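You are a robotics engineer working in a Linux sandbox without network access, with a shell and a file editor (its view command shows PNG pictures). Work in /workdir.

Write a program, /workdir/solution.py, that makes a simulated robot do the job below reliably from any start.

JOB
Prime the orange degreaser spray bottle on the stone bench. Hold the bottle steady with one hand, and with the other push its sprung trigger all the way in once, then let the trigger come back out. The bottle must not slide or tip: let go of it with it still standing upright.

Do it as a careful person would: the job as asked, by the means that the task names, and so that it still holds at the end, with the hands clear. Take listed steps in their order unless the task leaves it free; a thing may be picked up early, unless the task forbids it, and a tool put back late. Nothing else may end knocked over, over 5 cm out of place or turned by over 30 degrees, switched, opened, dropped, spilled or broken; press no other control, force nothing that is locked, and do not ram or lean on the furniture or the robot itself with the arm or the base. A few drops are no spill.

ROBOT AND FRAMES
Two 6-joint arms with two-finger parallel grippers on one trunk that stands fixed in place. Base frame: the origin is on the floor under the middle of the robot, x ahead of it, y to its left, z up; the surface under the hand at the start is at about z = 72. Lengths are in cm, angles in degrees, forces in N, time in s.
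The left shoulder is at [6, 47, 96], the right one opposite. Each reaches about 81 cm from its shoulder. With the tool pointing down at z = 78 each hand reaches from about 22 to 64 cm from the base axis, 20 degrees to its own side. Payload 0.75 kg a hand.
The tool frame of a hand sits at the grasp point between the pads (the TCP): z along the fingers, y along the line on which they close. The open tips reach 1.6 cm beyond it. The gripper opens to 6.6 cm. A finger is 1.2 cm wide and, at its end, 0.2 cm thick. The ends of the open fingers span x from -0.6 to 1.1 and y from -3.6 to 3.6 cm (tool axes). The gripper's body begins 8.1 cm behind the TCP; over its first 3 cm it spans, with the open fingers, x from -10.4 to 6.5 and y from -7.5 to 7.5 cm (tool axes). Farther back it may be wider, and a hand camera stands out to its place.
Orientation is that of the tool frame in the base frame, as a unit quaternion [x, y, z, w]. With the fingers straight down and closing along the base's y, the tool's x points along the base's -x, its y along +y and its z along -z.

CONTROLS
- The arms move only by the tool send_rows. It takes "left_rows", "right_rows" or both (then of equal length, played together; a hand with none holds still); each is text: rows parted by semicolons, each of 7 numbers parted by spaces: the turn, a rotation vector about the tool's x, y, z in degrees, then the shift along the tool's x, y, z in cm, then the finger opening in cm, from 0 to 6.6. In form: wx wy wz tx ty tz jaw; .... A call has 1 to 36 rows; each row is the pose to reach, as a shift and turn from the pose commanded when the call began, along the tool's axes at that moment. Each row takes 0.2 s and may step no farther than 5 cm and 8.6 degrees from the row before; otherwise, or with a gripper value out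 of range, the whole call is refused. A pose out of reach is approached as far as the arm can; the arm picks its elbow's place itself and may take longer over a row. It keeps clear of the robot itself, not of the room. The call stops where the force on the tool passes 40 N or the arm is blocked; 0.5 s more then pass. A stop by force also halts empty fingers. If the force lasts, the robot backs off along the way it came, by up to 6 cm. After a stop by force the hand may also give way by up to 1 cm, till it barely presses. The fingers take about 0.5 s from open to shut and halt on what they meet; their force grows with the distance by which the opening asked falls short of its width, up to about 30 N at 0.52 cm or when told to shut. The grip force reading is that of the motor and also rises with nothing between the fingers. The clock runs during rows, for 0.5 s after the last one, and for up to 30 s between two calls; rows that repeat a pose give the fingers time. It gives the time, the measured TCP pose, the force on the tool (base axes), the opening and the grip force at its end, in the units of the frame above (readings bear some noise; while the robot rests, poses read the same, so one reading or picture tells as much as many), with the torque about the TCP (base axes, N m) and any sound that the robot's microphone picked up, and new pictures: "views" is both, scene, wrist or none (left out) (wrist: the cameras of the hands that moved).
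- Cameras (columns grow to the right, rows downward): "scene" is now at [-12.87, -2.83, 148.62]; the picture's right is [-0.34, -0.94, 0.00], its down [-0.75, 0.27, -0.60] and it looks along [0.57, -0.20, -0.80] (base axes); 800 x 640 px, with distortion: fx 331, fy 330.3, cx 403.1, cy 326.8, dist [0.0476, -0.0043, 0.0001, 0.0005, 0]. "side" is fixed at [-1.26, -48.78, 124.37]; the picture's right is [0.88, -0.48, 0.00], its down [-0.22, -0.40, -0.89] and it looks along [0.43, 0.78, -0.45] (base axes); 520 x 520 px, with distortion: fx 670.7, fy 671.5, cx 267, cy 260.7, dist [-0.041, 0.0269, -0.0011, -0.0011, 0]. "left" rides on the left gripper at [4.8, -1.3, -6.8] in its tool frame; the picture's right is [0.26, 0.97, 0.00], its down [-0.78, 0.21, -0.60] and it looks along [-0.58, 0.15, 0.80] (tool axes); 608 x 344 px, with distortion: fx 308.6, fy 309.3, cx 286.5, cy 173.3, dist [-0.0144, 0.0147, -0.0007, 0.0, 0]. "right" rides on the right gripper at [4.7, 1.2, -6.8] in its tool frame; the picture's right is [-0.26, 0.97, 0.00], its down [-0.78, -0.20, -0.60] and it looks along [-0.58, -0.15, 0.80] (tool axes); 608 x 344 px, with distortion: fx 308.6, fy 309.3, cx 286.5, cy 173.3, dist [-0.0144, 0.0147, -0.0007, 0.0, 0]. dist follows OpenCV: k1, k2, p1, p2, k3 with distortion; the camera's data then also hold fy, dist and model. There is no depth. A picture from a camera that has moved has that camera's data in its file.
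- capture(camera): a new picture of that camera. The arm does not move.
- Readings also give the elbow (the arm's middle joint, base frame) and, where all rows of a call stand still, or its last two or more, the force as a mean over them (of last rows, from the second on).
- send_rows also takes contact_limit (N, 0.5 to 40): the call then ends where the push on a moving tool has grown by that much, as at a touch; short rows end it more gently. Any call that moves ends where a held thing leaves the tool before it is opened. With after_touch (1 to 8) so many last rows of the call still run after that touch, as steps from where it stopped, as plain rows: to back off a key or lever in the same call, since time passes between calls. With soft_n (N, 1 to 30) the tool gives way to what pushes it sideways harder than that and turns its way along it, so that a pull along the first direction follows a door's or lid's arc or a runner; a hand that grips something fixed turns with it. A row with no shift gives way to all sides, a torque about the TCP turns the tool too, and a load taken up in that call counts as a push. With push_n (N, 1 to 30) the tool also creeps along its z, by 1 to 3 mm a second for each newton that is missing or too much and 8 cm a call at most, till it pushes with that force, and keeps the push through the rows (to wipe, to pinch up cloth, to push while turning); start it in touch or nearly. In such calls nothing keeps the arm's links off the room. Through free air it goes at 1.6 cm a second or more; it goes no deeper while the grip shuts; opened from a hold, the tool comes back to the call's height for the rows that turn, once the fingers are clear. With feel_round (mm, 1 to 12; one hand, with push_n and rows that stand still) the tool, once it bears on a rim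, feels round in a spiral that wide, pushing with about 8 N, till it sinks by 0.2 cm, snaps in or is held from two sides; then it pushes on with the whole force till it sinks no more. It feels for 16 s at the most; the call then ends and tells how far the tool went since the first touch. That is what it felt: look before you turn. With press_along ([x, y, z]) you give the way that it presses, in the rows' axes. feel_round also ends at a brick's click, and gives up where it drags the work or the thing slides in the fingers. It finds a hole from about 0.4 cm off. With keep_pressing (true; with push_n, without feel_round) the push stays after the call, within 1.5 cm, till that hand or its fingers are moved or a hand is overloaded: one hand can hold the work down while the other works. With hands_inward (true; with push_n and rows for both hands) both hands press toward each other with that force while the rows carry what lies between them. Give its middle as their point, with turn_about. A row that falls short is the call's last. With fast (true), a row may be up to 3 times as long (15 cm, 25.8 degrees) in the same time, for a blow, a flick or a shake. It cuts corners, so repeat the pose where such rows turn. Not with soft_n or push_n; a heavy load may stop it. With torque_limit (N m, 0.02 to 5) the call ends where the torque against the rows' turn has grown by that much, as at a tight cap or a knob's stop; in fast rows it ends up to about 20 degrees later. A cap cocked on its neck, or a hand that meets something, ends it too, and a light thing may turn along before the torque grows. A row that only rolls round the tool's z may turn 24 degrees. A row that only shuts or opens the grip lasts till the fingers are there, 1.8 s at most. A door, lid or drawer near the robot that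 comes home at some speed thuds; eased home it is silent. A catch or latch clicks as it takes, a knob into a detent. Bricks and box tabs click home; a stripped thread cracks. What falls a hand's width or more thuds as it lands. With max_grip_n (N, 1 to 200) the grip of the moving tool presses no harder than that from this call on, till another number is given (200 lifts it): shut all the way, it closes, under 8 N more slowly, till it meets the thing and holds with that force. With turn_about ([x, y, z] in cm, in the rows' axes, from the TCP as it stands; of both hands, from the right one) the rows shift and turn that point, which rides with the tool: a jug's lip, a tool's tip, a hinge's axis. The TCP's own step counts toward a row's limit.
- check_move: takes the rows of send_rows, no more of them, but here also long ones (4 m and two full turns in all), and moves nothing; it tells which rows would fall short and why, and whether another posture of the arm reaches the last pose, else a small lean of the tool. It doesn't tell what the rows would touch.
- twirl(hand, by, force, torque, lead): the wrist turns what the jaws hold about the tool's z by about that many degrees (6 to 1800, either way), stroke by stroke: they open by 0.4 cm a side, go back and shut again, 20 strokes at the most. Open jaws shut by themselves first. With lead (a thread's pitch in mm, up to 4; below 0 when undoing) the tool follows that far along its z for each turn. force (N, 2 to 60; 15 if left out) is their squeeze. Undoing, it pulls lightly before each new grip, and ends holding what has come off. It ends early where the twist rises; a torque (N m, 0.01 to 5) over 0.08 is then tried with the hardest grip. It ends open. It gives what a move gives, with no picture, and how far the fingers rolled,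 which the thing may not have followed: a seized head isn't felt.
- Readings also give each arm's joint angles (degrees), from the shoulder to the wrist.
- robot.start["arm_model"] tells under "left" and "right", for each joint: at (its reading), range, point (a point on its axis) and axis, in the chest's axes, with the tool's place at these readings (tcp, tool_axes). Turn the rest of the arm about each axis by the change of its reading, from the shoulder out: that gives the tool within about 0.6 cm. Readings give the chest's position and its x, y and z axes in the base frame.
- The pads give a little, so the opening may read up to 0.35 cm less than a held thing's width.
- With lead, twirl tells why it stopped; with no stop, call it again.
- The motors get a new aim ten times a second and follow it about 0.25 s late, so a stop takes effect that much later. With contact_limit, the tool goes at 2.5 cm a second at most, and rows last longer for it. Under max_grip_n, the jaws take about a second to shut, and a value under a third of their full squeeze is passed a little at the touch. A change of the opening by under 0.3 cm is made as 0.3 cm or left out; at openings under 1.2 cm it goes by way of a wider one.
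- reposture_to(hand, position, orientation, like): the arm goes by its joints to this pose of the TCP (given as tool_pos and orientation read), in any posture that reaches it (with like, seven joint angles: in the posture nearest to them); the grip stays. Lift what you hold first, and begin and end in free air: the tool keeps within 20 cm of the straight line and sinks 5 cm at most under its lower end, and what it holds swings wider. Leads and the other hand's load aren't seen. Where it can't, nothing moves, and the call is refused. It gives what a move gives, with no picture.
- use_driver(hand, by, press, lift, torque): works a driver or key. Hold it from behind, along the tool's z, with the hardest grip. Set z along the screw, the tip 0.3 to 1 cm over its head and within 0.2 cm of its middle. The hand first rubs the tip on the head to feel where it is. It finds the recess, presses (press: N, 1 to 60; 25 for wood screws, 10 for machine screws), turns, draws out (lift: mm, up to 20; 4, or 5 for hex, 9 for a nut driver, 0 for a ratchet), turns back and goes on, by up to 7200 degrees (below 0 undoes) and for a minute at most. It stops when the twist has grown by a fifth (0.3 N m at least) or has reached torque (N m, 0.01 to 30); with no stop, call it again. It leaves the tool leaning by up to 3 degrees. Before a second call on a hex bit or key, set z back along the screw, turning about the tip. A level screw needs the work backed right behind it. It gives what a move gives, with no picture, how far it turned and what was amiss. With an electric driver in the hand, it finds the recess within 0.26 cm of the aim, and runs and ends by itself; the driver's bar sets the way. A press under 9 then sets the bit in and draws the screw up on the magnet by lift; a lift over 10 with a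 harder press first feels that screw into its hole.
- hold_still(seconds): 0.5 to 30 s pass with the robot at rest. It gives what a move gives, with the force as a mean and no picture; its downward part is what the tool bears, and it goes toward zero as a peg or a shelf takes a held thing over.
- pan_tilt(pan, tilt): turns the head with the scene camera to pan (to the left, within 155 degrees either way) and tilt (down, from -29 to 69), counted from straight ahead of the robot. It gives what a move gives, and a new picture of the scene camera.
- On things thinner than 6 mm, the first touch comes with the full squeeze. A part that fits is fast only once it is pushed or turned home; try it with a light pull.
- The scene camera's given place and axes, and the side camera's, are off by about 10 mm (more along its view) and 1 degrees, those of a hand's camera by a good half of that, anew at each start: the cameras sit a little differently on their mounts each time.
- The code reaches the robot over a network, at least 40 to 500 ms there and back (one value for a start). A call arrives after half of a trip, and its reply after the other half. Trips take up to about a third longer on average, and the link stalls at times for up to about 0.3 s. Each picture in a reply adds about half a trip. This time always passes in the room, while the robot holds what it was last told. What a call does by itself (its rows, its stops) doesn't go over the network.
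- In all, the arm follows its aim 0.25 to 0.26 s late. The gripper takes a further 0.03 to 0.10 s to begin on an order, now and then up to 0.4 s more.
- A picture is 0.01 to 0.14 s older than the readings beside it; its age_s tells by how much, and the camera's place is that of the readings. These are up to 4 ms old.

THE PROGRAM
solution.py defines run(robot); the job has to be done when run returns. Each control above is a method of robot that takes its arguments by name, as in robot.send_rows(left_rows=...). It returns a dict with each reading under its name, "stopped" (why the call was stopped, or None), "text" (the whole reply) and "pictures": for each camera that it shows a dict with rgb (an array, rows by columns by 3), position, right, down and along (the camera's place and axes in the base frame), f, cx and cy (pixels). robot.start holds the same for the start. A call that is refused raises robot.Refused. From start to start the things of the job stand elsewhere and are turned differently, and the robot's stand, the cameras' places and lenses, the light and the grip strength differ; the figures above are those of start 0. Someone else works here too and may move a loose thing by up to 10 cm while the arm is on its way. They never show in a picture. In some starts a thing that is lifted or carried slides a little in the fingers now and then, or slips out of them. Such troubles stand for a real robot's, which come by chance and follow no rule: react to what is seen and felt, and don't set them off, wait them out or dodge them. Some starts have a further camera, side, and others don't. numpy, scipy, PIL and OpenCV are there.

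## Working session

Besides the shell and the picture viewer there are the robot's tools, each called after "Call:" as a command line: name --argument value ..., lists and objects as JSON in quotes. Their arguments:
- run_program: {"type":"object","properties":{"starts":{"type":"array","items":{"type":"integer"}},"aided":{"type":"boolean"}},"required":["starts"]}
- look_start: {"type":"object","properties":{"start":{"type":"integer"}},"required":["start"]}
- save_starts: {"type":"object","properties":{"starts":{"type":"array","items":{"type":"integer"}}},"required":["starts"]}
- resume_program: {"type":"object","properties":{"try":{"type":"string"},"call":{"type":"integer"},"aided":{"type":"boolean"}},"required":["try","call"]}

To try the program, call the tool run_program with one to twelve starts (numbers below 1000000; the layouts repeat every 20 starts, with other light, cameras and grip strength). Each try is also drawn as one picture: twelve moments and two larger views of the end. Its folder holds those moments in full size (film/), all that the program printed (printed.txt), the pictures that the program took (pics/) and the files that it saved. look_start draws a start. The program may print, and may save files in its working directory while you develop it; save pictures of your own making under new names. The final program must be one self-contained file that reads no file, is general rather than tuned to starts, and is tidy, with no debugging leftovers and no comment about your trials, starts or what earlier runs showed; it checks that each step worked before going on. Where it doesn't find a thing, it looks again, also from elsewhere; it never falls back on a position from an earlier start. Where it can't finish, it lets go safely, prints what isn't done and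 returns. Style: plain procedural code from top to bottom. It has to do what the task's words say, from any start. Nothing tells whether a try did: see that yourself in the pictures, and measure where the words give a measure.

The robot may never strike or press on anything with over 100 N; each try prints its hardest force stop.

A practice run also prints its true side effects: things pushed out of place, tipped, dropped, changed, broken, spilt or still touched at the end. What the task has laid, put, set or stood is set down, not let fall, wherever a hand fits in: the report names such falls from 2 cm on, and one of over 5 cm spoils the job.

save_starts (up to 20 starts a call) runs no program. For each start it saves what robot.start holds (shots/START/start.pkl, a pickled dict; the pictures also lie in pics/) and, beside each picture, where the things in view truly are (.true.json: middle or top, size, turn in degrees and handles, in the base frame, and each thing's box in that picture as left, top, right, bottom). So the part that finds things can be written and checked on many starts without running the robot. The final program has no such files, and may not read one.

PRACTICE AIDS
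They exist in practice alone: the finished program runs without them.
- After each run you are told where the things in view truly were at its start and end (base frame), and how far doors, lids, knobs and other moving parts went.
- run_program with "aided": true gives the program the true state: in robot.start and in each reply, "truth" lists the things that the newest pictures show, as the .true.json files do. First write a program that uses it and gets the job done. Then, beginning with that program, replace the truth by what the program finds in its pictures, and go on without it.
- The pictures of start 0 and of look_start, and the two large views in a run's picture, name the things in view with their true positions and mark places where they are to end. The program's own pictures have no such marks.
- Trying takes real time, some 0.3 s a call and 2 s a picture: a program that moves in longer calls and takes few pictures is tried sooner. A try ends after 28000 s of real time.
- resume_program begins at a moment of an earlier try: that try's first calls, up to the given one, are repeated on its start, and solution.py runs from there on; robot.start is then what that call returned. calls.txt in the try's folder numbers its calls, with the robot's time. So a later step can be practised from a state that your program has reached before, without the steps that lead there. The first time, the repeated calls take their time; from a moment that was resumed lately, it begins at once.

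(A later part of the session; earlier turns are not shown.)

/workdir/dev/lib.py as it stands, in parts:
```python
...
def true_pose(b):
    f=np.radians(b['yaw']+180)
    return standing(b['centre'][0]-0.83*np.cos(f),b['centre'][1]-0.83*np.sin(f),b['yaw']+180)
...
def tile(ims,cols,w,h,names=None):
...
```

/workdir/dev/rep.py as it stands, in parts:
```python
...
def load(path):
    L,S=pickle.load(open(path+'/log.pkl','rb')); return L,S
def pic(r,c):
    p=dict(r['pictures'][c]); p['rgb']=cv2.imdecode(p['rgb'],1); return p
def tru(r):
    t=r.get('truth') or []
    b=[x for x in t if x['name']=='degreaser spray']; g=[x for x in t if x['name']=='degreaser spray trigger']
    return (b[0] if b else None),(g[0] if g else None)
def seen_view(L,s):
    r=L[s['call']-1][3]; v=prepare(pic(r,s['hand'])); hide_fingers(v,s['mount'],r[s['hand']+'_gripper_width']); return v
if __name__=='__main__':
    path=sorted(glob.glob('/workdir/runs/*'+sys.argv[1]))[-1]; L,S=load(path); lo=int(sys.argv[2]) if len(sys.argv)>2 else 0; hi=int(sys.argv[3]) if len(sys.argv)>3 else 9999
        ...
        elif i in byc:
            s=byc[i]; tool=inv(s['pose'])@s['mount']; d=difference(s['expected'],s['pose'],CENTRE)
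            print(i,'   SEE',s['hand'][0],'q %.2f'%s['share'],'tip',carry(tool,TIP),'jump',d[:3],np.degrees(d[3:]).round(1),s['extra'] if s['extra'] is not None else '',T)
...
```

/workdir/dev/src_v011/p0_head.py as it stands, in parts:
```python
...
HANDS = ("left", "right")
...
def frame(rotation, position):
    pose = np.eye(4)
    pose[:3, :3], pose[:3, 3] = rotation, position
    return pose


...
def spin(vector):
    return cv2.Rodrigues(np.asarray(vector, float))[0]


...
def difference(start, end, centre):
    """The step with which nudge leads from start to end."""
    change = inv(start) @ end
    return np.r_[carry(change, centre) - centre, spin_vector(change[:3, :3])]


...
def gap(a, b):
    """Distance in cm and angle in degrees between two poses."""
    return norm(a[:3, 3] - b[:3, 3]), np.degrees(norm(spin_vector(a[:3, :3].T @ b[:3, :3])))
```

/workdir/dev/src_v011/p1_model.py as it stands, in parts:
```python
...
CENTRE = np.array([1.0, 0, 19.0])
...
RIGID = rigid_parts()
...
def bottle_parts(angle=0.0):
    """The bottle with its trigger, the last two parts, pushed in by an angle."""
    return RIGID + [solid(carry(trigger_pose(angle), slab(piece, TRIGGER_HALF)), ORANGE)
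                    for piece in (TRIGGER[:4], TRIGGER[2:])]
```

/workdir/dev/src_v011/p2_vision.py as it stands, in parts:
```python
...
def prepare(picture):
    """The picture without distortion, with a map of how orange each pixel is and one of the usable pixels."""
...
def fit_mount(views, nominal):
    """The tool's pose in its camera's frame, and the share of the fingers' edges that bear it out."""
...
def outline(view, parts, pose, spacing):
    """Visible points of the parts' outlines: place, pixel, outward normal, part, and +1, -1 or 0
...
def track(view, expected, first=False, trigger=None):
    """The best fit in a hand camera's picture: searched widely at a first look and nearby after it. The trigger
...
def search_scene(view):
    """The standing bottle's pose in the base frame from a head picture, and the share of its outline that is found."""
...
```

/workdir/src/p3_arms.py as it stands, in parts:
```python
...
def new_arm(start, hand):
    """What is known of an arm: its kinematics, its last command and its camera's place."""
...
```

```bash
cd /workdir/dev && python sum.py 012; python t11.py 012_start176 012_start1013 012_start71 012_start83
```

```text
012_start34 move 0.2/0.0 tilt 1 yaw 1 w2.78 F come 14,16 push 20,20 back 20 q 0.78 0.77 jump 3.4 0.7 slant 38 y 0.08..0.34 z 16.38..16.63 n 15 tq 0.84 ang 20.2/20.0 20.4/20.0 f 9
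012_start41 move 0.1/0.1 tilt 0 yaw 1 w2.38 F come 16,16 push 19,25 back 18 q 0.80 0.82 jump 1.9 0.3 slant 37 y 0.11..0.21 z 16.41..16.71 n 16 tq 0.87 ang 20.3/20.0 20.4/20.0 f 11
012_start57 move 0.1/0.1 tilt 0 yaw 1 w2.37 F come 24,14 push 26,22 back 17 q 0.68 0.83 jump 3.7 0.9 slant 48 y 0.00..0.45 z 16.59..16.84 n 14 tq 0.84 ang 20.0/20.0 20.0/20.0 f 10
012_start62 move 0.1/0.0 tilt 0 yaw 0 w2.75 F come 20,18 push 19,27 back 21 q 0.74 0.68 jump 2.1 0.5 slant 63 y -0.22..0.07 z 16.01..16.77 n 16 tq 0.80 ang 19.8/19.2 20.2/20.0 f 8
012_start71 move 0.3/0.3 tilt 0 yaw 1 w2.38 F come 15,20 push 25,22 back 21 q 0.81 0.78 jump 1.6 0.5 slant 23 y 0.24..0.31 z 16.39..16.70 n 14 tq 0.62 ang 19.7/19.5 20.2/20.0 f 9
012_start83 move 0.4/0.1 tilt 1 yaw 1 w2.76 F come 16,19 push 17,18 back 23 q 0.69 0.65 jump 2.9 0.8 slant 68 y -0.05..0.05 z 16.05..16.44 n 11 tq 0.67 ang 20.5/20.0 20.5/20.0 f 3
012_start106 move 0.3/0.0 tilt 1 yaw 1 w2.79 F come 15,17 push 19,21 back 19 q 0.67 0.75 jump 3.2 0.9 slant 46 y 0.00..0.21 z 16.49..16.79 n 12 tq 0.73 ang 19.8/19.4 21.0/20.0 f 5
012_start128 move 0.2/0.1 tilt 1 yaw 1 w2.75 F come 14,17 push 17,19 back 20 q 0.77 0.77 jump 2.3 0.5 slant 45 y 0.13..0.31 z 16.56..16.92 n 11 tq 0.91 ang 19.9/19.2 20.8/20.0 f 5
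012_start176 move 0.1/0.1 tilt 0 yaw 1 w2.38 F come 15,22 push 20,28 back 25 q 0.81 0.74 jump 2.9 0.4 slant 66 y -0.11..0.11 z 16.32..17.00 n 17 tq 0.85 ang 19.9/20.0 19.9/20.0 f 9
012_start1013 move 0.3/0.3 tilt 1 yaw 1 w2.38 F come 17,19 push 17,13 back 23 q 0.81 0.81 jump 2.9 0.4 slant 35 y 0.20..0.31 z 16.26..16.45 n 14 tq 0.90 ang 20.7/20.0 20.7/20.0 f 7
012_start25005 move 0.1/0.1 tilt 0 yaw 1 w2.38 F come 20,18 push 17,15 back 23 q 0.85 0.80 jump 3.8 0.5 slant 35 y 0.22..0.25 z 16.39..16.60 n 13 tq 0.82 ang 19.6/19.0 20.6/20.0 f 7
012_start730016 move 0.1/0.1 tilt 0 yaw 1 w2.38 F come 15,22 push 18,23 back 22 q 0.81 0.77 jump 2.0 0.4 slant 67 y -0.06..0.17 z 16.29..16.72 n 15 tq 0.88 ang 20.0/19.9 20.2/20.0 f 8
/workdir/runs/012_start176
36 P 5 d0.31 f0.0 0.0 0.0] H 12 br [ 0.0 0.0 mv [ 0.00 0.00 0.00] tip [ 5.49 0.05 17.00] q0.79 [ 0.29 0.90] -0.0 [ 0.0 0.0 0.0] 0
38 P 6 d0.68 f0.0 -0.0 -0.1] H 13 br [ 0.0 0.0 mv [ 0.00 0.00 0.00] tip [ 5.13 0.11 16.86] q0.79 [ 0.36 0.92] -0.0 [ 0.0 0.0 0.0] 0
40 P 2 d0.96 f0.0 -0.0 -0.2] H 13 br [ -0.0 -0.0 mv [ 0.00 0.01 0.00] tip [ 4.84 0.05 16.88] q0.78 [ 0.31 0.89] -0.0 [ 0.0 0.0 0.0] 0
42 P 4 d1.14 f0.5 -0.0 -0.2] H 13 br [ 0.1 -0.0 mv [-0.03 -0.00 -0.01] tip [ 4.69 -0.01 16.80] q0.76 [ 0.33 0.86] -0.0 [ 0.0 0.0 0.0] 0
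44 P 7 d1.23 f1.6 -0.0 -0.2] H 12 br [ 0.4 -0.1 mv [-0.08 -0.00 -0.01] tip [ 4.63 -0.08 16.67] q0.77 [ 1.14 0.85] 0.8 [ -0.0 -0.1 0.0] 0
46 P 7 d1.42 f2.1 -0.0 -0.2] H 11 br [ 0.7 -0.0 mv [-0.10 -0.01 -0.01] tip [ 4.48 -0.11 16.54] q0.76 [ 3.70 0.88] 3.3 [ -0.0 -0.1 0.0] 0
48 P 17 d1.48 f3.4 -0.0 -0.2] H 13 br [ 1.2 0.1 mv [-0.12 -0.02 -0.01] tip [ 4.45 0.02 16.52] q0.76 [ 4.23 0.87] 4.0 [ -0.0 -0.1 0.0] 0
50 P 20 d1.69 f3.7 -0.0 -0.2] H 14 br [ 1.7 0.1 mv [-0.11 -0.01 -0.01] tip [ 4.26 0.08 16.51] q0.75 [ 7.91 0.89] 7.6 [ -0.0 -0.1 0.0] 0
52 P 9 d1.82 f4.5 -0.0 -0.2] H 15 br [ 2.2 0.1 mv [-0.11 -0.02 -0.01] tip [ 4.08 0.03 16.46] q0.74 [11.01 0.87] 10.7 [ -0.0 -0.1 0.0] 0
54 P 8 d1.96 f5.3 -0.0 -0.2] H 16 br [ 2.6 0.2 mv [-0.10 -0.02 -0.01] tip [ 3.96 0.05 16.41] q0.74 [12.93 0.89] 12.7 [ -0.0 -0.1 0.0] 0
56 P 12 d2.08 f6.2 -0.0 -0.2] H 18 br [ 3.0 0.3 mv [-0.07 -0.01 -0.02] tip [ 3.85 0.04 16.34] q0.74 [14.42 0.88] 14.2 [ -0.0 -0.1 0.0] 0
58 P 15 d2.21 f7.1 -0.0 -0.2] H 17 br [ 3.3 0.3 mv [-0.07 0.01 -0.01] tip [ 3.73 0.05 16.35] q0.74 [16.57 0.85] 16.5 [ -0.0 -0.1 0.0] 0
60 P 16 d2.31 f7.4 -0.0 -0.2] H 17 br [ 3.6 0.2 mv [-0.07 0.01 -0.01] tip [ 3.62 0.05 16.35] q0.74 [18.24 0.85] 18.4 [ -0.0 -0.1 0.0] 0
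62 P 27 d2.36 f8.0 -0.0 -0.2] H 17 br [ 3.9 0.2 mv [-0.06 0.01 -0.01] tip [ 3.56 0.06 16.35] q0.74 [19.30 0.85] 19.5 [ -0.0 -0.1 0.0] 0
64 P 14 d2.44 f8.5 -0.0 -0.2] H 19 br [ 4.2 0.2 mv [-0.08 0.01 -0.02] tip [ 3.52 0.04 16.35] q0.74 [19.88 0.86] 20.0 [ -0.0 -0.1 0.0] 0
66 P 22 d2.48 f9.4 -0.0 -0.2] H 19 br [ 4.6 0.2 mv [-0.09 -0.00 -0.02] tip [ 3.51 0.03 16.32] q0.74 [19.87 0.87] 20.0 [ -0.0 -0.1 0.0] 0
67 P 11 d2.00 f7.0 -0.0 -0.1] H 15 br [ 3.4 0.1 mv [-0.09 0.01 -0.02]
68 P 6 d1.59 f4.9 -0.0 -0.1] H 14 br [ 2.6 0.0 mv [-0.09 0.01 -0.02]
69 P 7 d1.23 f3.3 -0.0 -0.1] H 14 br [ 2.0 0.0 mv [-0.08 0.01 -0.02]
70 P 13 d1.00 f1.3 -0.0 -0.0] H 12 br [ 1.6 -0.0 mv [-0.06 0.01 -0.02]
71 P 11 d0.73 f0.3 -0.0 -0.0] H 12 br [ 1.3 -0.1 mv [-0.07 0.01 -0.02]
72 P 8 d0.33 f0.6 -0.0 -0.0] H 14 br [ 1.2 -0.1 mv [-0.07 0.01 -0.02]
73 P 7 d-0.07 f0.7 -0.0 -0.0] H 15 br [ 1.1 -0.1 mv [-0.07 0.00 -0.02]
74 P 8 d-0.45 f0.7 -0.0 -0.0] H 14 br [ 1.0 -0.1 mv [-0.07 0.00 -0.02]
75 P 7 d-0.45 f0.7 -0.0 -0.0] H 15 br [ 1.0 -0.1 mv [-0.07 0.00 -0.02] tip [ 6.24 0.17 16.35] q0.83 [ 0.31 0.93] -0.0 [ -0.0 -0.1 0.0] 0
/workdir/runs/012_start1013
38 P 4 d0.30 f0.0 0.0 0.0] H 13 br [ 0.0 0.0 mv [ 0.00 0.00 0.00] tip [ 5.08 -0.20 16.38] q0.83 [ 0.20 0.95] -0.0 [ -0.0 -0.2 0.1] 1
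40 P 3 d0.64 f0.0 0.0 0.0] H 12 br [ 0.0 0.0 mv [-0.00 -0.01 0.00] tip [ 4.76 -0.28 16.44] q0.83 [ 0.27 0.94] -0.0 [ -0.0 -0.2 0.1] 1
42 P 9 d0.86 f0.2 0.0 0.0] H 12 br [ 0.2 -0.0 mv [-0.04 0.02 0.00] tip [ 4.58 -0.30 16.44] q0.83 [ 0.41 0.93] -0.0 [ -0.1 -0.2 0.1] 0
44 P 1 d0.89 f1.7 0.0 0.0] H 9 br [ 0.5 -0.1 mv [-0.07 0.04 0.00] tip [ 4.58 -0.30 16.45] q0.83 [ 0.35 0.94] -0.0 [ -0.1 -0.2 0.1] 0
46 P 2 d0.90 f3.4 0.0 0.0] H 16 br [ 0.9 -0.5 mv [-0.10 0.10 -0.01] tip [ 4.56 -0.30 16.44] q0.81 [ 0.39 0.95] -0.0 [ -0.1 -0.1 0.1] 0
48 P 12 d0.97 f4.7 0.0 0.0] H 9 br [ 1.3 -0.9 mv [-0.11 0.10 -0.01] tip [ 4.49 -0.29 16.42] q0.82 [ 1.65 0.94] 1.3 [ -0.1 -0.1 0.1] 0
50 P 10 d1.30 f4.1 0.0 0.0] H 11 br [ 1.8 -1.3 mv [-0.10 0.09 -0.01] tip [ 4.17 -0.30 16.34] q0.83 [ 7.26 0.94] 6.7 [ -0.1 -0.1 0.1] 0
52 P 5 d1.48 f4.6 0.0 0.0] H 13 br [ 2.3 -1.8 mv [-0.12 0.13 -0.01] tip [ 4.03 -0.29 16.31] q0.83 [ 9.66 0.94] 9.2 [ -0.1 -0.1 0.1] 0
54 P 5 d1.55 f5.9 0.0 0.0] H 16 br [ 2.8 -2.3 mv [-0.13 0.13 -0.01] tip [ 3.95 -0.30 16.30] q0.83 [10.75 0.94] 10.3 [ -0.1 -0.1 0.1] 0
56 P 5 d1.76 f6.1 0.0 0.0] H 14 br [ 3.3 -2.8 mv [-0.12 0.12 -0.01] tip [ 3.75 -0.29 16.28] q0.82 [14.20 0.90] 13.7 [ -0.1 -0.1 0.1] 0
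58 P 10 d1.89 f7.0 0.0 0.0] H 15 br [ 3.8 -3.3 mv [-0.10 0.10 -0.01] tip [ 3.58 -0.30 16.27] q0.82 [17.11 0.93] 16.5 [ -0.1 -0.1 0.0] 0
60 P 5 d2.15 f6.2 0.0 0.0] H 17 br [ 4.2 -3.6 mv [-0.10 0.07 -0.01] tip [ 3.36 -0.31 16.26] q0.81 [20.72 0.92] 20.0 [ -0.1 -0.2 0.0] 0
62 P 8 d2.14 f7.3 0.0 0.0] H 17 br [ 4.6 -3.9 mv [-0.09 0.08 -0.01] tip [ 3.36 -0.30 16.26] q0.82 [20.68 0.92] 20.0 [ -0.1 -0.2 0.0] 0
63 P 9 d1.53 f6.6 0.0 0.0] H 12 br [ 3.3 -2.6 mv [-0.08 0.02 0.00]
64 P 6 d1.14 f4.6 0.0 0.0] H 11 br [ 2.6 -1.8 mv [-0.09 0.02 0.00]
65 P 3 d0.89 f2.3 0.0 0.0] H 12 br [ 2.0 -1.2 mv [-0.07 0.02 -0.01]
66 P 1 d0.80 f0.0 0.0 0.0] H 17 br [ 1.4 -0.8 mv [-0.03 -0.00 -0.01]
67 P 4 d0.26 f1.3 0.0 0.0] H 8 br [ 1.1 -0.5 mv [-0.03 0.01 -0.01]
68 P 2 d0.05 f0.0 0.0 0.0] H 7 br [ 0.8 -0.4 mv [-0.03 0.01 -0.01]
69 P 1 d-0.44 f1.0 0.0 0.0] H 8 br [ 0.7 -0.3 mv [-0.04 0.01 -0.01]
70 P 2 d-0.44 f1.0 0.0 0.0] H 9 br [ 0.7 -0.3 mv [-0.05 0.01 -0.01] tip [ 5.88 -0.32 16.36] q0.82 [ 0.28 0.95] -0.0 [ -0.1 -0.2 0.0] 0
/workdir/runs/012_start71
36 P 19 d0.37 f0.0 0.0 0.0] H 14 br [ 0.0 0.1 mv [ 0.00 0.00 0.00] tip [ 4.89 -0.27 16.70] q0.83 [-0.22 0.80] -0.0 [ 0.1 -0.1 0.0] 0
38 P 17 d0.60 f0.1 0.0 0.0] H 12 br [ 0.0 0.1 mv [ 0.00 -0.02 0.00] tip [ 4.68 -0.24 16.65] q0.81 [ 0.05 0.66] -0.0 [ 0.1 -0.1 0.0] 0
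40 P 15 d0.63 f1.7 0.0 0.0] H 11 br [ 0.0 0.3 mv [-0.01 -0.03 0.00] tip [ 4.66 -0.28 16.59] q0.81 [-0.18 0.68] -0.0 [ 0.1 -0.1 0.0] 0
42 P 17 d0.68 f3.1 0.0 0.0] H 17 br [ 0.1 0.5 mv [-0.05 -0.06 -0.01] tip [ 4.65 -0.30 16.58] q0.82 [-0.27 0.74] -0.0 [ 0.0 -0.1 0.0] 0
44 P 15 d0.73 f4.5 0.0 0.0] H 10 br [ 0.3 0.9 mv [-0.05 -0.07 -0.01] tip [ 4.61 -0.31 16.57] q0.81 [ 0.59 0.68] 0.6 [ 0.0 -0.1 0.0] 0
46 P 15 d0.79 f5.8 0.0 0.0] H 13 br [ 0.4 1.2 mv [-0.01 -0.04 -0.01] tip [ 4.52 -0.30 16.54] q0.80 [ 2.51 0.62] 2.3 [ 0.1 -0.2 0.0] 0
48 P 18 d0.92 f6.7 0.0 0.0] H 22 br [ 0.4 1.3 mv [ 0.00 -0.02 -0.02] tip [ 4.38 -0.28 16.51] q0.78 [ 4.91 0.63] 4.8 [ 0.1 -0.1 0.0] 0
50 P 20 d1.18 f6.6 0.0 0.0] H 25 br [ 0.4 1.3 mv [ 0.00 0.00 -0.03] tip [ 4.13 -0.26 16.46] q0.79 [ 9.48 0.65] 9.3 [ 0.1 -0.1 0.0] 0
52 P 21 d1.41 f6.7 0.0 0.0] H 19 br [ 0.4 1.3 mv [ 0.01 -0.01 -0.03] tip [ 3.89 -0.26 16.40] q0.81 [13.93 0.69] 13.6 [ 0.1 -0.1 0.0] 0
54 P 19 d1.55 f7.5 0.0 0.0] H 18 br [ 0.5 1.4 mv [ 0.00 -0.02 -0.04] tip [ 3.75 -0.26 16.39] q0.81 [16.16 0.73] 15.9 [ 0.1 -0.2 0.0] 0
56 P 17 d1.57 f8.4 0.0 0.0] H 12 br [ 0.4 1.6 mv [ 0.03 -0.04 -0.03] tip [ 3.71 -0.25 16.39] q0.81 [16.79 0.73] 16.5 [ 0.1 -0.2 0.0] 0
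58 P 18 d1.74 f8.2 0.0 0.0] H 15 br [ 0.3 1.7 mv [ 0.03 -0.03 -0.04] tip [ 3.54 -0.25 16.39] q0.82 [19.70 0.78] 19.5 [ 0.1 -0.2 0.0] 0
60 P 16 d1.81 f8.8 0.0 0.0] H 16 br [ 0.3 1.9 mv [ 0.03 -0.04 -0.04] tip [ 3.51 -0.24 16.39] q0.82 [20.16 0.79] 20.0 [ 0.1 -0.2 0.0] 0
61 P 22 d1.26 f7.2 0.0 0.0] H 19 br [ 0.1 1.5 mv [ 0.03 -0.04 -0.04]
62 P 22 d0.84 f5.1 0.0 0.0] H 14 br [ -0.0 1.1 mv [ 0.02 -0.03 -0.04]
63 P 16 d0.69 f2.0 0.0 0.0] H 8 br [ -0.1 0.9 mv [ 0.03 -0.03 -0.04]
64 P 13 d0.52 f0.0 0.0 0.0] H 9 br [ -0.2 0.7 mv [ 0.03 -0.03 -0.04]
65 P 17 d0.12 f0.4 0.0 0.0] H 9 br [ -0.3 0.7 mv [ 0.04 -0.05 -0.04]
66 P 19 d-0.21 f0.1 0.0 0.0] H 8 br [ -0.3 0.7 mv [ 0.04 -0.05 -0.04]
67 P 15 d-0.21 f0.1 0.0 0.0] H 7 br [ -0.3 0.7 mv [ 0.04 -0.05 -0.04] tip [ 5.49 0.01 15.85] q0.81 [-0.12 0.71] -0.0 [ 0.1 -0.2 0.0] 0
/workdir/runs/012_start83
36 P 10 d0.29 f0.0 0.0 0.0] H 12 br [ 0.0 0.0 mv [ 0.00 0.00 0.00] tip [ 5.40 -0.05 16.34] q0.70 [ 0.50 0.78] -0.0 [ -0.1 0.1 0.0] 0
38 P 4 d0.62 f0.0 0.0 0.0] H 11 br [ 0.2 -0.0 mv [-0.06 0.02 0.02] tip [ 5.14 -0.02 16.44] q0.68 [ 0.99 0.72] 0.1 [ -0.1 0.1 0.1] 0
40 P 11 d0.84 f0.3 0.0 0.0] H 12 br [ 0.5 -0.2 mv [-0.09 0.03 0.03] tip [ 4.91 0.01 16.27] q0.68 [ 4.30 0.67] 3.4 [ -0.1 0.2 0.1] 0
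42 P 17 d1.05 f0.5 0.0 0.0] H 10 br [ 1.0 -0.5 mv [-0.14 0.07 0.03] tip [ 4.77 0.01 16.24] q0.68 [ 6.59 0.71] 5.7 [ -0.1 0.2 0.1] 1
44 P 15 d1.31 f0.4 0.0 0.0] H 10 br [ 2.2 -1.0 mv [-0.30 0.09 0.05] tip [ 4.58 0.03 16.17] q0.69 [ 9.01 0.73] 7.3 [ -0.2 0.2 0.1] 1
46 P 7 d1.60 f0.2 0.0 0.0] H 12 br [ 3.5 -1.4 mv [-0.32 0.09 0.06] tip [ 4.32 0.05 16.18] q0.67 [13.32 0.73] 11.5 [ -0.3 0.1 0.1] 1
48 P 11 d1.86 f0.1 0.0 0.0] H 14 br [ 4.8 -1.8 mv [-0.32 0.08 0.05] tip [ 4.09 0.04 16.19] q0.67 [17.21 0.77] 15.8 [ -0.3 0.1 0.1] 1
50 P 9 d2.00 f0.2 0.0 0.0] H 13 br [ 6.0 -2.1 mv [-0.28 0.06 0.04] tip [ 3.94 0.04 16.07] q0.65 [18.83 0.77] 18.1 [ -0.2 0.1 0.1] 1
52 P 15 d2.09 f0.6 0.0 0.1] H 14 br [ 7.0 -2.3 mv [-0.25 0.03 0.04] tip [ 3.82 0.03 16.05] q0.66 [20.46 0.77] 20.0 [ -0.2 0.1 0.1] 1
54 P 14 d2.11 f1.5 0.0 0.2] H 17 br [ 8.0 -2.4 mv [-0.25 0.03 0.04] tip [ 3.81 0.03 16.05] q0.65 [20.52 0.76] 20.0 [ -0.3 0.1 0.1] 1
55 P 2 d1.57 f2.3 0.0 0.1] H 14 br [ 5.8 -1.5 mv [-0.13 -0.02 0.02]
56 P 18 d1.05 f2.7 0.0 0.1] H 12 br [ 4.2 -0.9 mv [-0.10 -0.03 0.01]
57 P 9 d0.60 f2.4 0.0 0.1] H 14 br [ 2.8 -0.4 mv [-0.03 -0.03 0.01]
58 P 10 d0.19 f2.0 0.0 0.0] H 12 br [ 1.8 -0.2 mv [ 0.01 -0.03 0.01]
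59 P 8 d-0.13 f1.1 0.0 0.0] H 11 br [ 1.1 -0.0 mv [ 0.02 -0.03 0.01]
60 P 4 d-0.50 f0.9 0.0 0.0] H 12 br [ 0.7 0.0 mv [ 0.01 -0.01 0.01]
61 P 3 d-0.50 f0.9 0.0 0.0] H 12 br [ 0.7 0.0 mv [-0.01 -0.01 0.01] tip [ 6.32 0.17 16.20] q0.68 [ 0.30 0.84] -0.0 [ -0.1 0.1 0.0] 0
```

```bash
cd /workdir/dev && nproc && cat > t23.py <<'EOF'
from rep import *
from multiprocessing import Pool
cv2.setNumThreads(1)
def one(path):
    L,S=load(path); rng=np.random.default_rng(len(path)+int(path.split('start')[-1])); out=[]
    h=S[0]['hand']
    for n,s in enumerate([s for s in S if s['hand']==h][:5]):
        v=seen_view(L,s)
        for k in range(6):
            a=rng.uniform(0,6.28); d=rng.uniform(1,10); yaw=rng.uniform(-40,40)*(k%2)
            exp=(s['expected'])@frame(spin([0,0,np.radians(yaw)]),[d*np.cos(a),d*np.sin(a),0])
            try: f=track(v,exp,s['first'])
            except Exception as e: print('EXC',repr(e)); continue
            j=difference(exp,f['pose'],CENTRE)
            ok=f['share']>0.5 and norm(j[:3])<(6.5 if s['first'] else 1.8) and norm(j[3:])<np.radians(15)
            e=difference(s['pose'],f['pose'],CENTRE)
            out.append((path.split('/')[-1],n,d,yaw,ok,f['share'],norm(e[:3]),np.degrees(norm(e[3:]))))
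    return out
if __name__=='__main__':
    R=sum(Pool(4).map(one,sorted(glob.glob('/workdir/runs/01[02]*'))),[])
    for first in (True,False):
        r=[x for x in R if (x[1]==0)==first]
        print('first',first,len(r),'accepted',sum(x[4] for x in r),'bad',sum(x[4] and (x[6]>0.6 or x[7]>4) for x in r))
        for x in r:
            if x[4] and (x[6]>0.6 or x[7]>4): print('  %s n%d d%.1f yaw%.0f %s q%.2f err %.1f %.1f'%x)
EOF
OMP_NUM_THREADS=1 timeout 560 python t23.py
```

```text
2
first True 144 accepted 51 bad 3
  010_start11 n0 d7.1 yaw1 True q0.54 err 2.0 12.2
  012_start71 n0 d9.7 yaw0 True q0.62 err 4.6 16.5
  012_start71 n0 d5.2 yaw0 True q0.59 err 3.8 10.1
first False 576 accepted 28 bad 13
  010_start11 n3 d1.0 yaw0 True q0.68 err 1.1 0.6
  010_start11 n3 d2.6 yaw-0 True q0.54 err 1.8 0.7
  010_start15 n3 d6.4 yaw-0 True q0.53 err 6.2 0.7
  010_start5 n4 d1.9 yaw0 True q0.54 err 2.3 0.5
  010_start7 n2 d1.3 yaw-6 True q0.51 err 1.0 6.6
  012_start1013 n3 d2.7 yaw0 True q0.59 err 1.2 1.5
  012_start128 n2 d1.5 yaw6 True q0.68 err 0.4 5.2
  012_start25005 n3 d3.3 yaw-0 True q0.75 err 4.2 0.7
  012_start57 n2 d7.9 yaw-0 True q0.55 err 7.6 0.7
  012_start57 n2 d5.9 yaw18 True q0.65 err 5.2 17.2
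  012_start57 n2 d5.1 yaw0 True q0.61 err 4.7 0.6
  012_start71 n4 d2.5 yaw0 True q0.51 err 1.9 0.5
  012_start71 n4 d1.8 yaw0 True q0.79 err 2.0 0.6
```

```bash
cd /workdir/dev && cat > t24.py <<'EOF'
from rep import *
import collections
C=collections.defaultdict(list)
for path in sorted(glob.glob('/workdir/runs/01[02]*')):
    L,S=load(path); h=S[0]['hand']; n=collections.Counter()
    for s in S:
        if s['extra'] is not None and n['p']>0: continue
        v=seen_view(L,s); pts,pix,nor,part,sign=outline(v,RIGID+s['parts'],s['pose'],4.0)
        key=('hold' if s['hand']==h else 'push', 'first' if s['first'] else 'later'); n['p']+=s['extra'] is not None
        C[key].append((len(pts),int((sign!=0).sum()),round(s['share'],2),path.split('/')[-1]))
for k,v in C.items(): print(k,len(v),sorted(v)[:4],'median',np.median([x[0] for x in v]),'minq',sorted(x[2] for x in v)[:5])
EOF
python t24.py; sed -i 's/out.append((path/cnt=len(outline(v,bottle_parts(),f["pose"],4.0)[0]); (ok and (norm(e[:3])>0.6)) and cv2.imwrite("\/workdir\/tmp\/bad_%s_%d_%d.png"%(path.split("\/")[-1],n,k),cv2.putText(draw(v,bottle_parts(),f["pose"],1,False),"n%d q%.2f e%.1f"%(cnt,f["share"],norm(e[:3])),(5,330),0,.7,(0,255,255),2)); out.append((path/' t23.py; rm -f ../tmp/bad_*; OMP_NUM_THREADS=1 timeout 500 python t23.py >/dev/null; python -c "
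from lib import *
f=sorted(glob.glob('/workdir/tmp/bad_*')); cv2.imwrite('/workdir/tmp/a.png',tile([cv2.imread(x) for x in f],4,400,226,[x[17:] for x in f]))"
```

```text
('hold', 'first') 24 [(119, 60, np.float64(0.81), '012_start71'), (120, 74, np.float64(0.87), '010_start5'), (122, 76, np.float64(0.85), '012_start25005'), (127, 69, np.float64(0.84), '010_start11')] median 149.5 minq [np.float64(0.68), np.float64(0.78), np.float64(0.78), np.float64(0.79), np.float64(0.81)]
('hold', 'later') 156 [(97, 97, np.float64(0.88), '012_start128'), (119, 25, np.float64(0.94), '012_start71'), (130, 47, np.float64(0.86), '012_start57'), (132, 61, np.float64(0.9), '012_start176')] median 192.0 minq [np.float64(0.67), np.float64(0.69), np.float64(0.69), np.float64(0.72), np.float64(0.72)]
('push', 'first') 24 [(164, 143, np.float64(0.75), '012_start62'), (165, 138, np.float64(0.87), '012_start730016'), (166, 142, np.float64(0.85), '012_start176'), (182, 138, np.float64(0.7), '012_start83')] median 201.5 minq [np.float64(0.7), np.float64(0.75), np.float64(0.79), np.float64(0.8), np.float64(0.81)]
('push', 'later') 133 [(162, 162, np.float64(0.87), '010_start15'), (182, 182, np.float64(0.84), '012_start176'), (183, 174, np.float64(0.73), '012_start83'), (184, 184, np.float64(0.86), '010_start15')] median 285.0 minq [np.float64(0.69), np.float64(0.7), np.float64(0.7), np.float64(0.7), np.float64(0.72)]
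```

View /workdir/tmp/a.png

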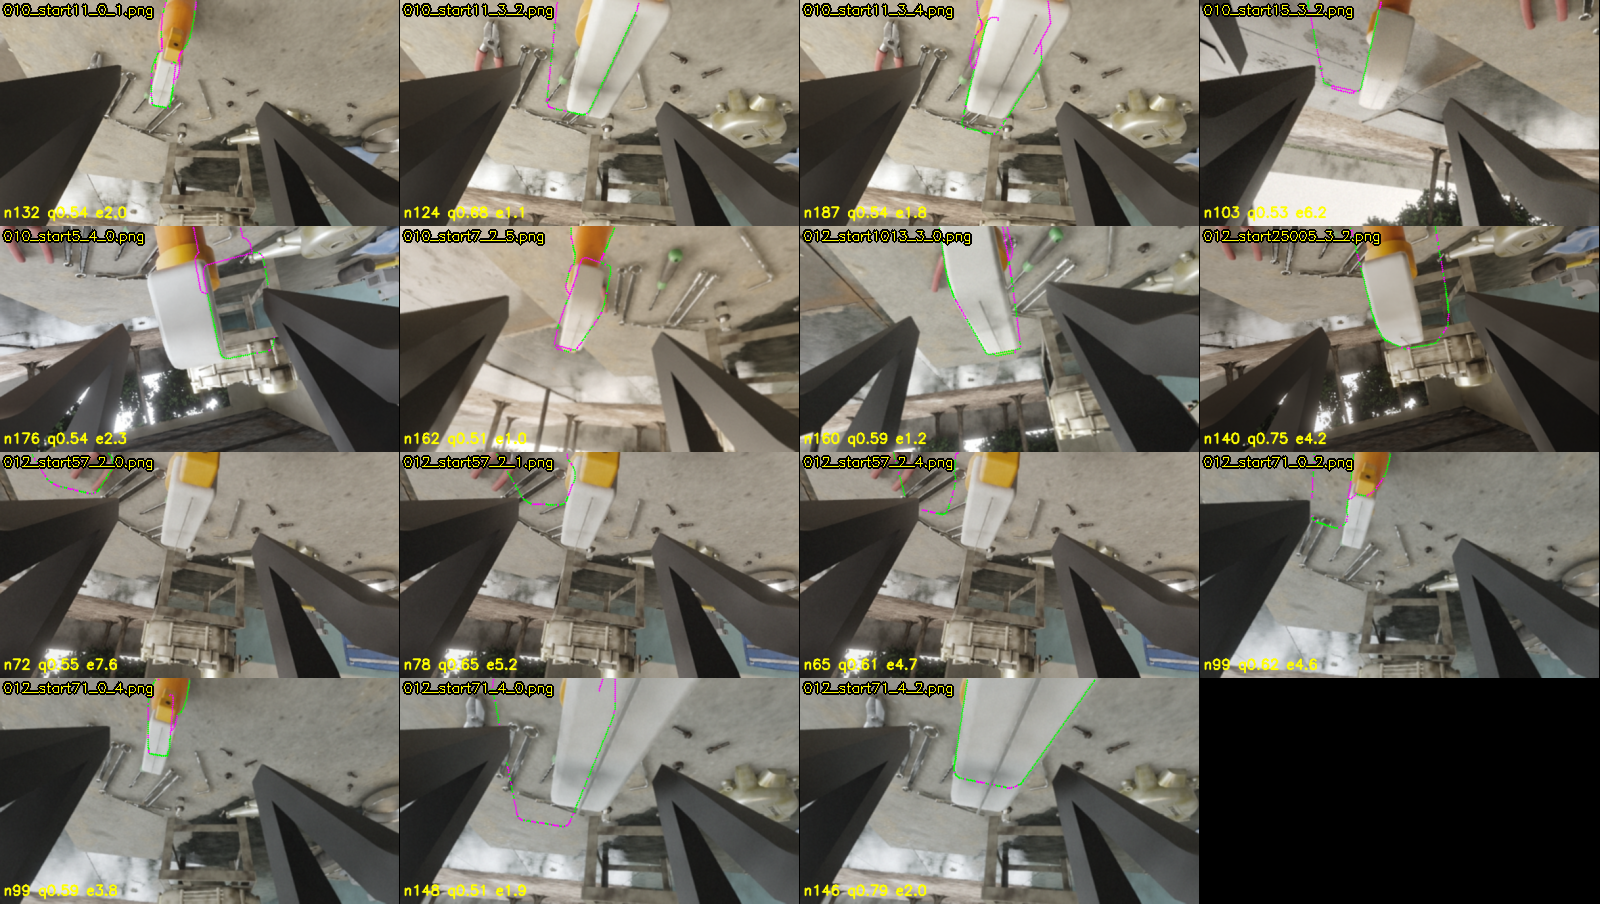

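```bash
cd /workdir/dev && cat > t25.py <<'EOF'
from rep import *
from multiprocessing import Pool
cv2.setNumThreads(1)
def one(path):
    L,S=load(path); st=dict(L[0][3]); st['pictures']={c:pic(L[0][3],c) for c in st['pictures']}; o=[path.split('/')[-1].ljust(16)]
    for h in HANDS:
        arm=new_arm(st,h); views=[prepare(st['pictures'][h])]+[prepare(pic(x[3],h)) for x in L if 'calibrate>hand_picture' in x[0] and h in x[3]['pictures']]
        m,q=fit_mount(views,arm['mount']); o.append('%s n%d q%.2f'%(h[0],len(views),q))
    for x in L:
        if x[1]=='pan_tilt':
            v=prepare(pic(x[3],'scene')); b,q=search_scene(v); t=true_pose(tru(x[3])[0])
            o.append('| %.2f n%d e%.1f %.0f'%(q,len(outline(v,bottle_parts(),inv(v['camera'])@b,2.0)[0]),*gap(b,t)))
    return ' '.join(o)
if __name__=='__main__':
    for r in Pool(2).map(one,sorted(sum((glob.glob('/workdir/runs/'+a) for a in sys.argv[1:]),[]))): print(r)
EOF
OMP_NUM_THREADS=1 timeout 570 python t25.py '010*' '011*' '012_start34' 012_start57 012_start71
```

```text
010_start11      l n2 q0.98 r n2 q1.00 | 0.94 n129 e0.9 0 | 0.94 n129 e0.9 1
010_start12      l n2 q1.00 r n2 q1.00 | 0.94 n173 e1.1 1 | 0.95 n173 e1.1 1
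010_start13      l n2 q0.99 r n2 q0.90 | 0.89 n168 e1.6 0 | 0.88 n168 e1.4 1
010_start14      l n2 q0.94 r n2 q1.00 | 0.92 n131 e3.6 0 | 0.91 n130 e3.5 0
010_start15      l n2 q1.00 r n2 q1.00 | 0.88 n163 e3.4 1 | 0.87 n161 e3.5 1
010_start17      l n2 q1.00 r n2 q1.00 | 0.82 n115 e1.4 3 | 0.83 n121 e1.3 1
010_start18      l n2 q1.00 r n2 q1.00 | 0.88 n158 e2.0 1 | 0.89 n157 e1.9 0
010_start19      l n2 q0.94 r n2 q1.00 | 0.92 n175 e1.5 1 | 0.93 n176 e1.6 1
010_start4       l n2 q1.00 r n2 q1.00 | 0.94 n173 e1.1 1 | 0.94 n173 e1.1 0
010_start5       l n2 q0.96 r n2 q1.00 | 0.89 n136 e0.5 1 | 0.91 n137 e0.6 1
010_start7       l n2 q0.97 r n2 q1.00 | 0.78 n158 e3.6 1 | 0.80 n156 e3.4 0
010_start9       l n2 q1.00 r n2 q0.99 | 0.91 n145 e1.7 1 | 0.92 n145 e1.7 1
011_start1013    l n2 q1.00 r n2 q0.89 | 0.89 n132 e2.4 1 | 0.90 n133 e2.4 0
011_start106     l n2 q0.99 r n2 q1.00 | 0.86 n155 e0.9 2 | 0.85 n157 e0.8 0
011_start128     l n2 q0.99 r n2 q1.00 | 0.84 n147 e1.2 3 | 0.87 n143 e0.9 0
011_start150     l n2 q0.99 r n2 q1.00 | 0.76 n132 e0.7 2 | 0.78 n131 e0.7 2
011_start176     l n2 q0.98 r n2 q0.91 | 0.94 n167 e2.8 0
011_start20      l n2 q0.96 r n2 q1.00 | 0.87 n123 e1.3 0 | 0.87 n122 e1.4 0
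011_start25005   l n2 q0.98 r n2 q1.00 | 0.88 n149 e1.7 0 | 0.89 n153 e1.7 1
011_start41      l n2 q0.97 r n2 q1.00 | 0.94 n170 e2.0 1 | 0.94 n171 e1.9 0
011_start512343  l n2 q1.00 r n2 q1.00 | 0.90 n138 e0.7 2 | 0.89 n139 e0.7 2
011_start62      l n2 q0.99 r n2 q1.00 | 0.91 n148 e2.7 1 | 0.92 n147 e2.7 2
011_start730016  l n2 q1.00 r n2 q1.00 | 0.93 n151 e2.0 2 | 0.93 n149 e2.0 2
011_start83      l n2 q0.99 r n2 q0.82 | 0.84 n145 e1.5 2 | 0.85 n145 e1.5 1 | 0.85 n145 e1.4 1
012_start34      l n2 q1.00 r n2 q1.00 | 0.92 n142 e1.8 1 | 0.91 n141 e1.8 1
012_start57      l n2 q0.99 r n2 q1.00 | 0.82 n128 e1.1 0 | 0.83 n130 e1.1 0
012_start71      l n2 q0.97 r n2 q1.00 | 0.92 n121 e1.0 1 | 0.93 n121 e1.1 2
```

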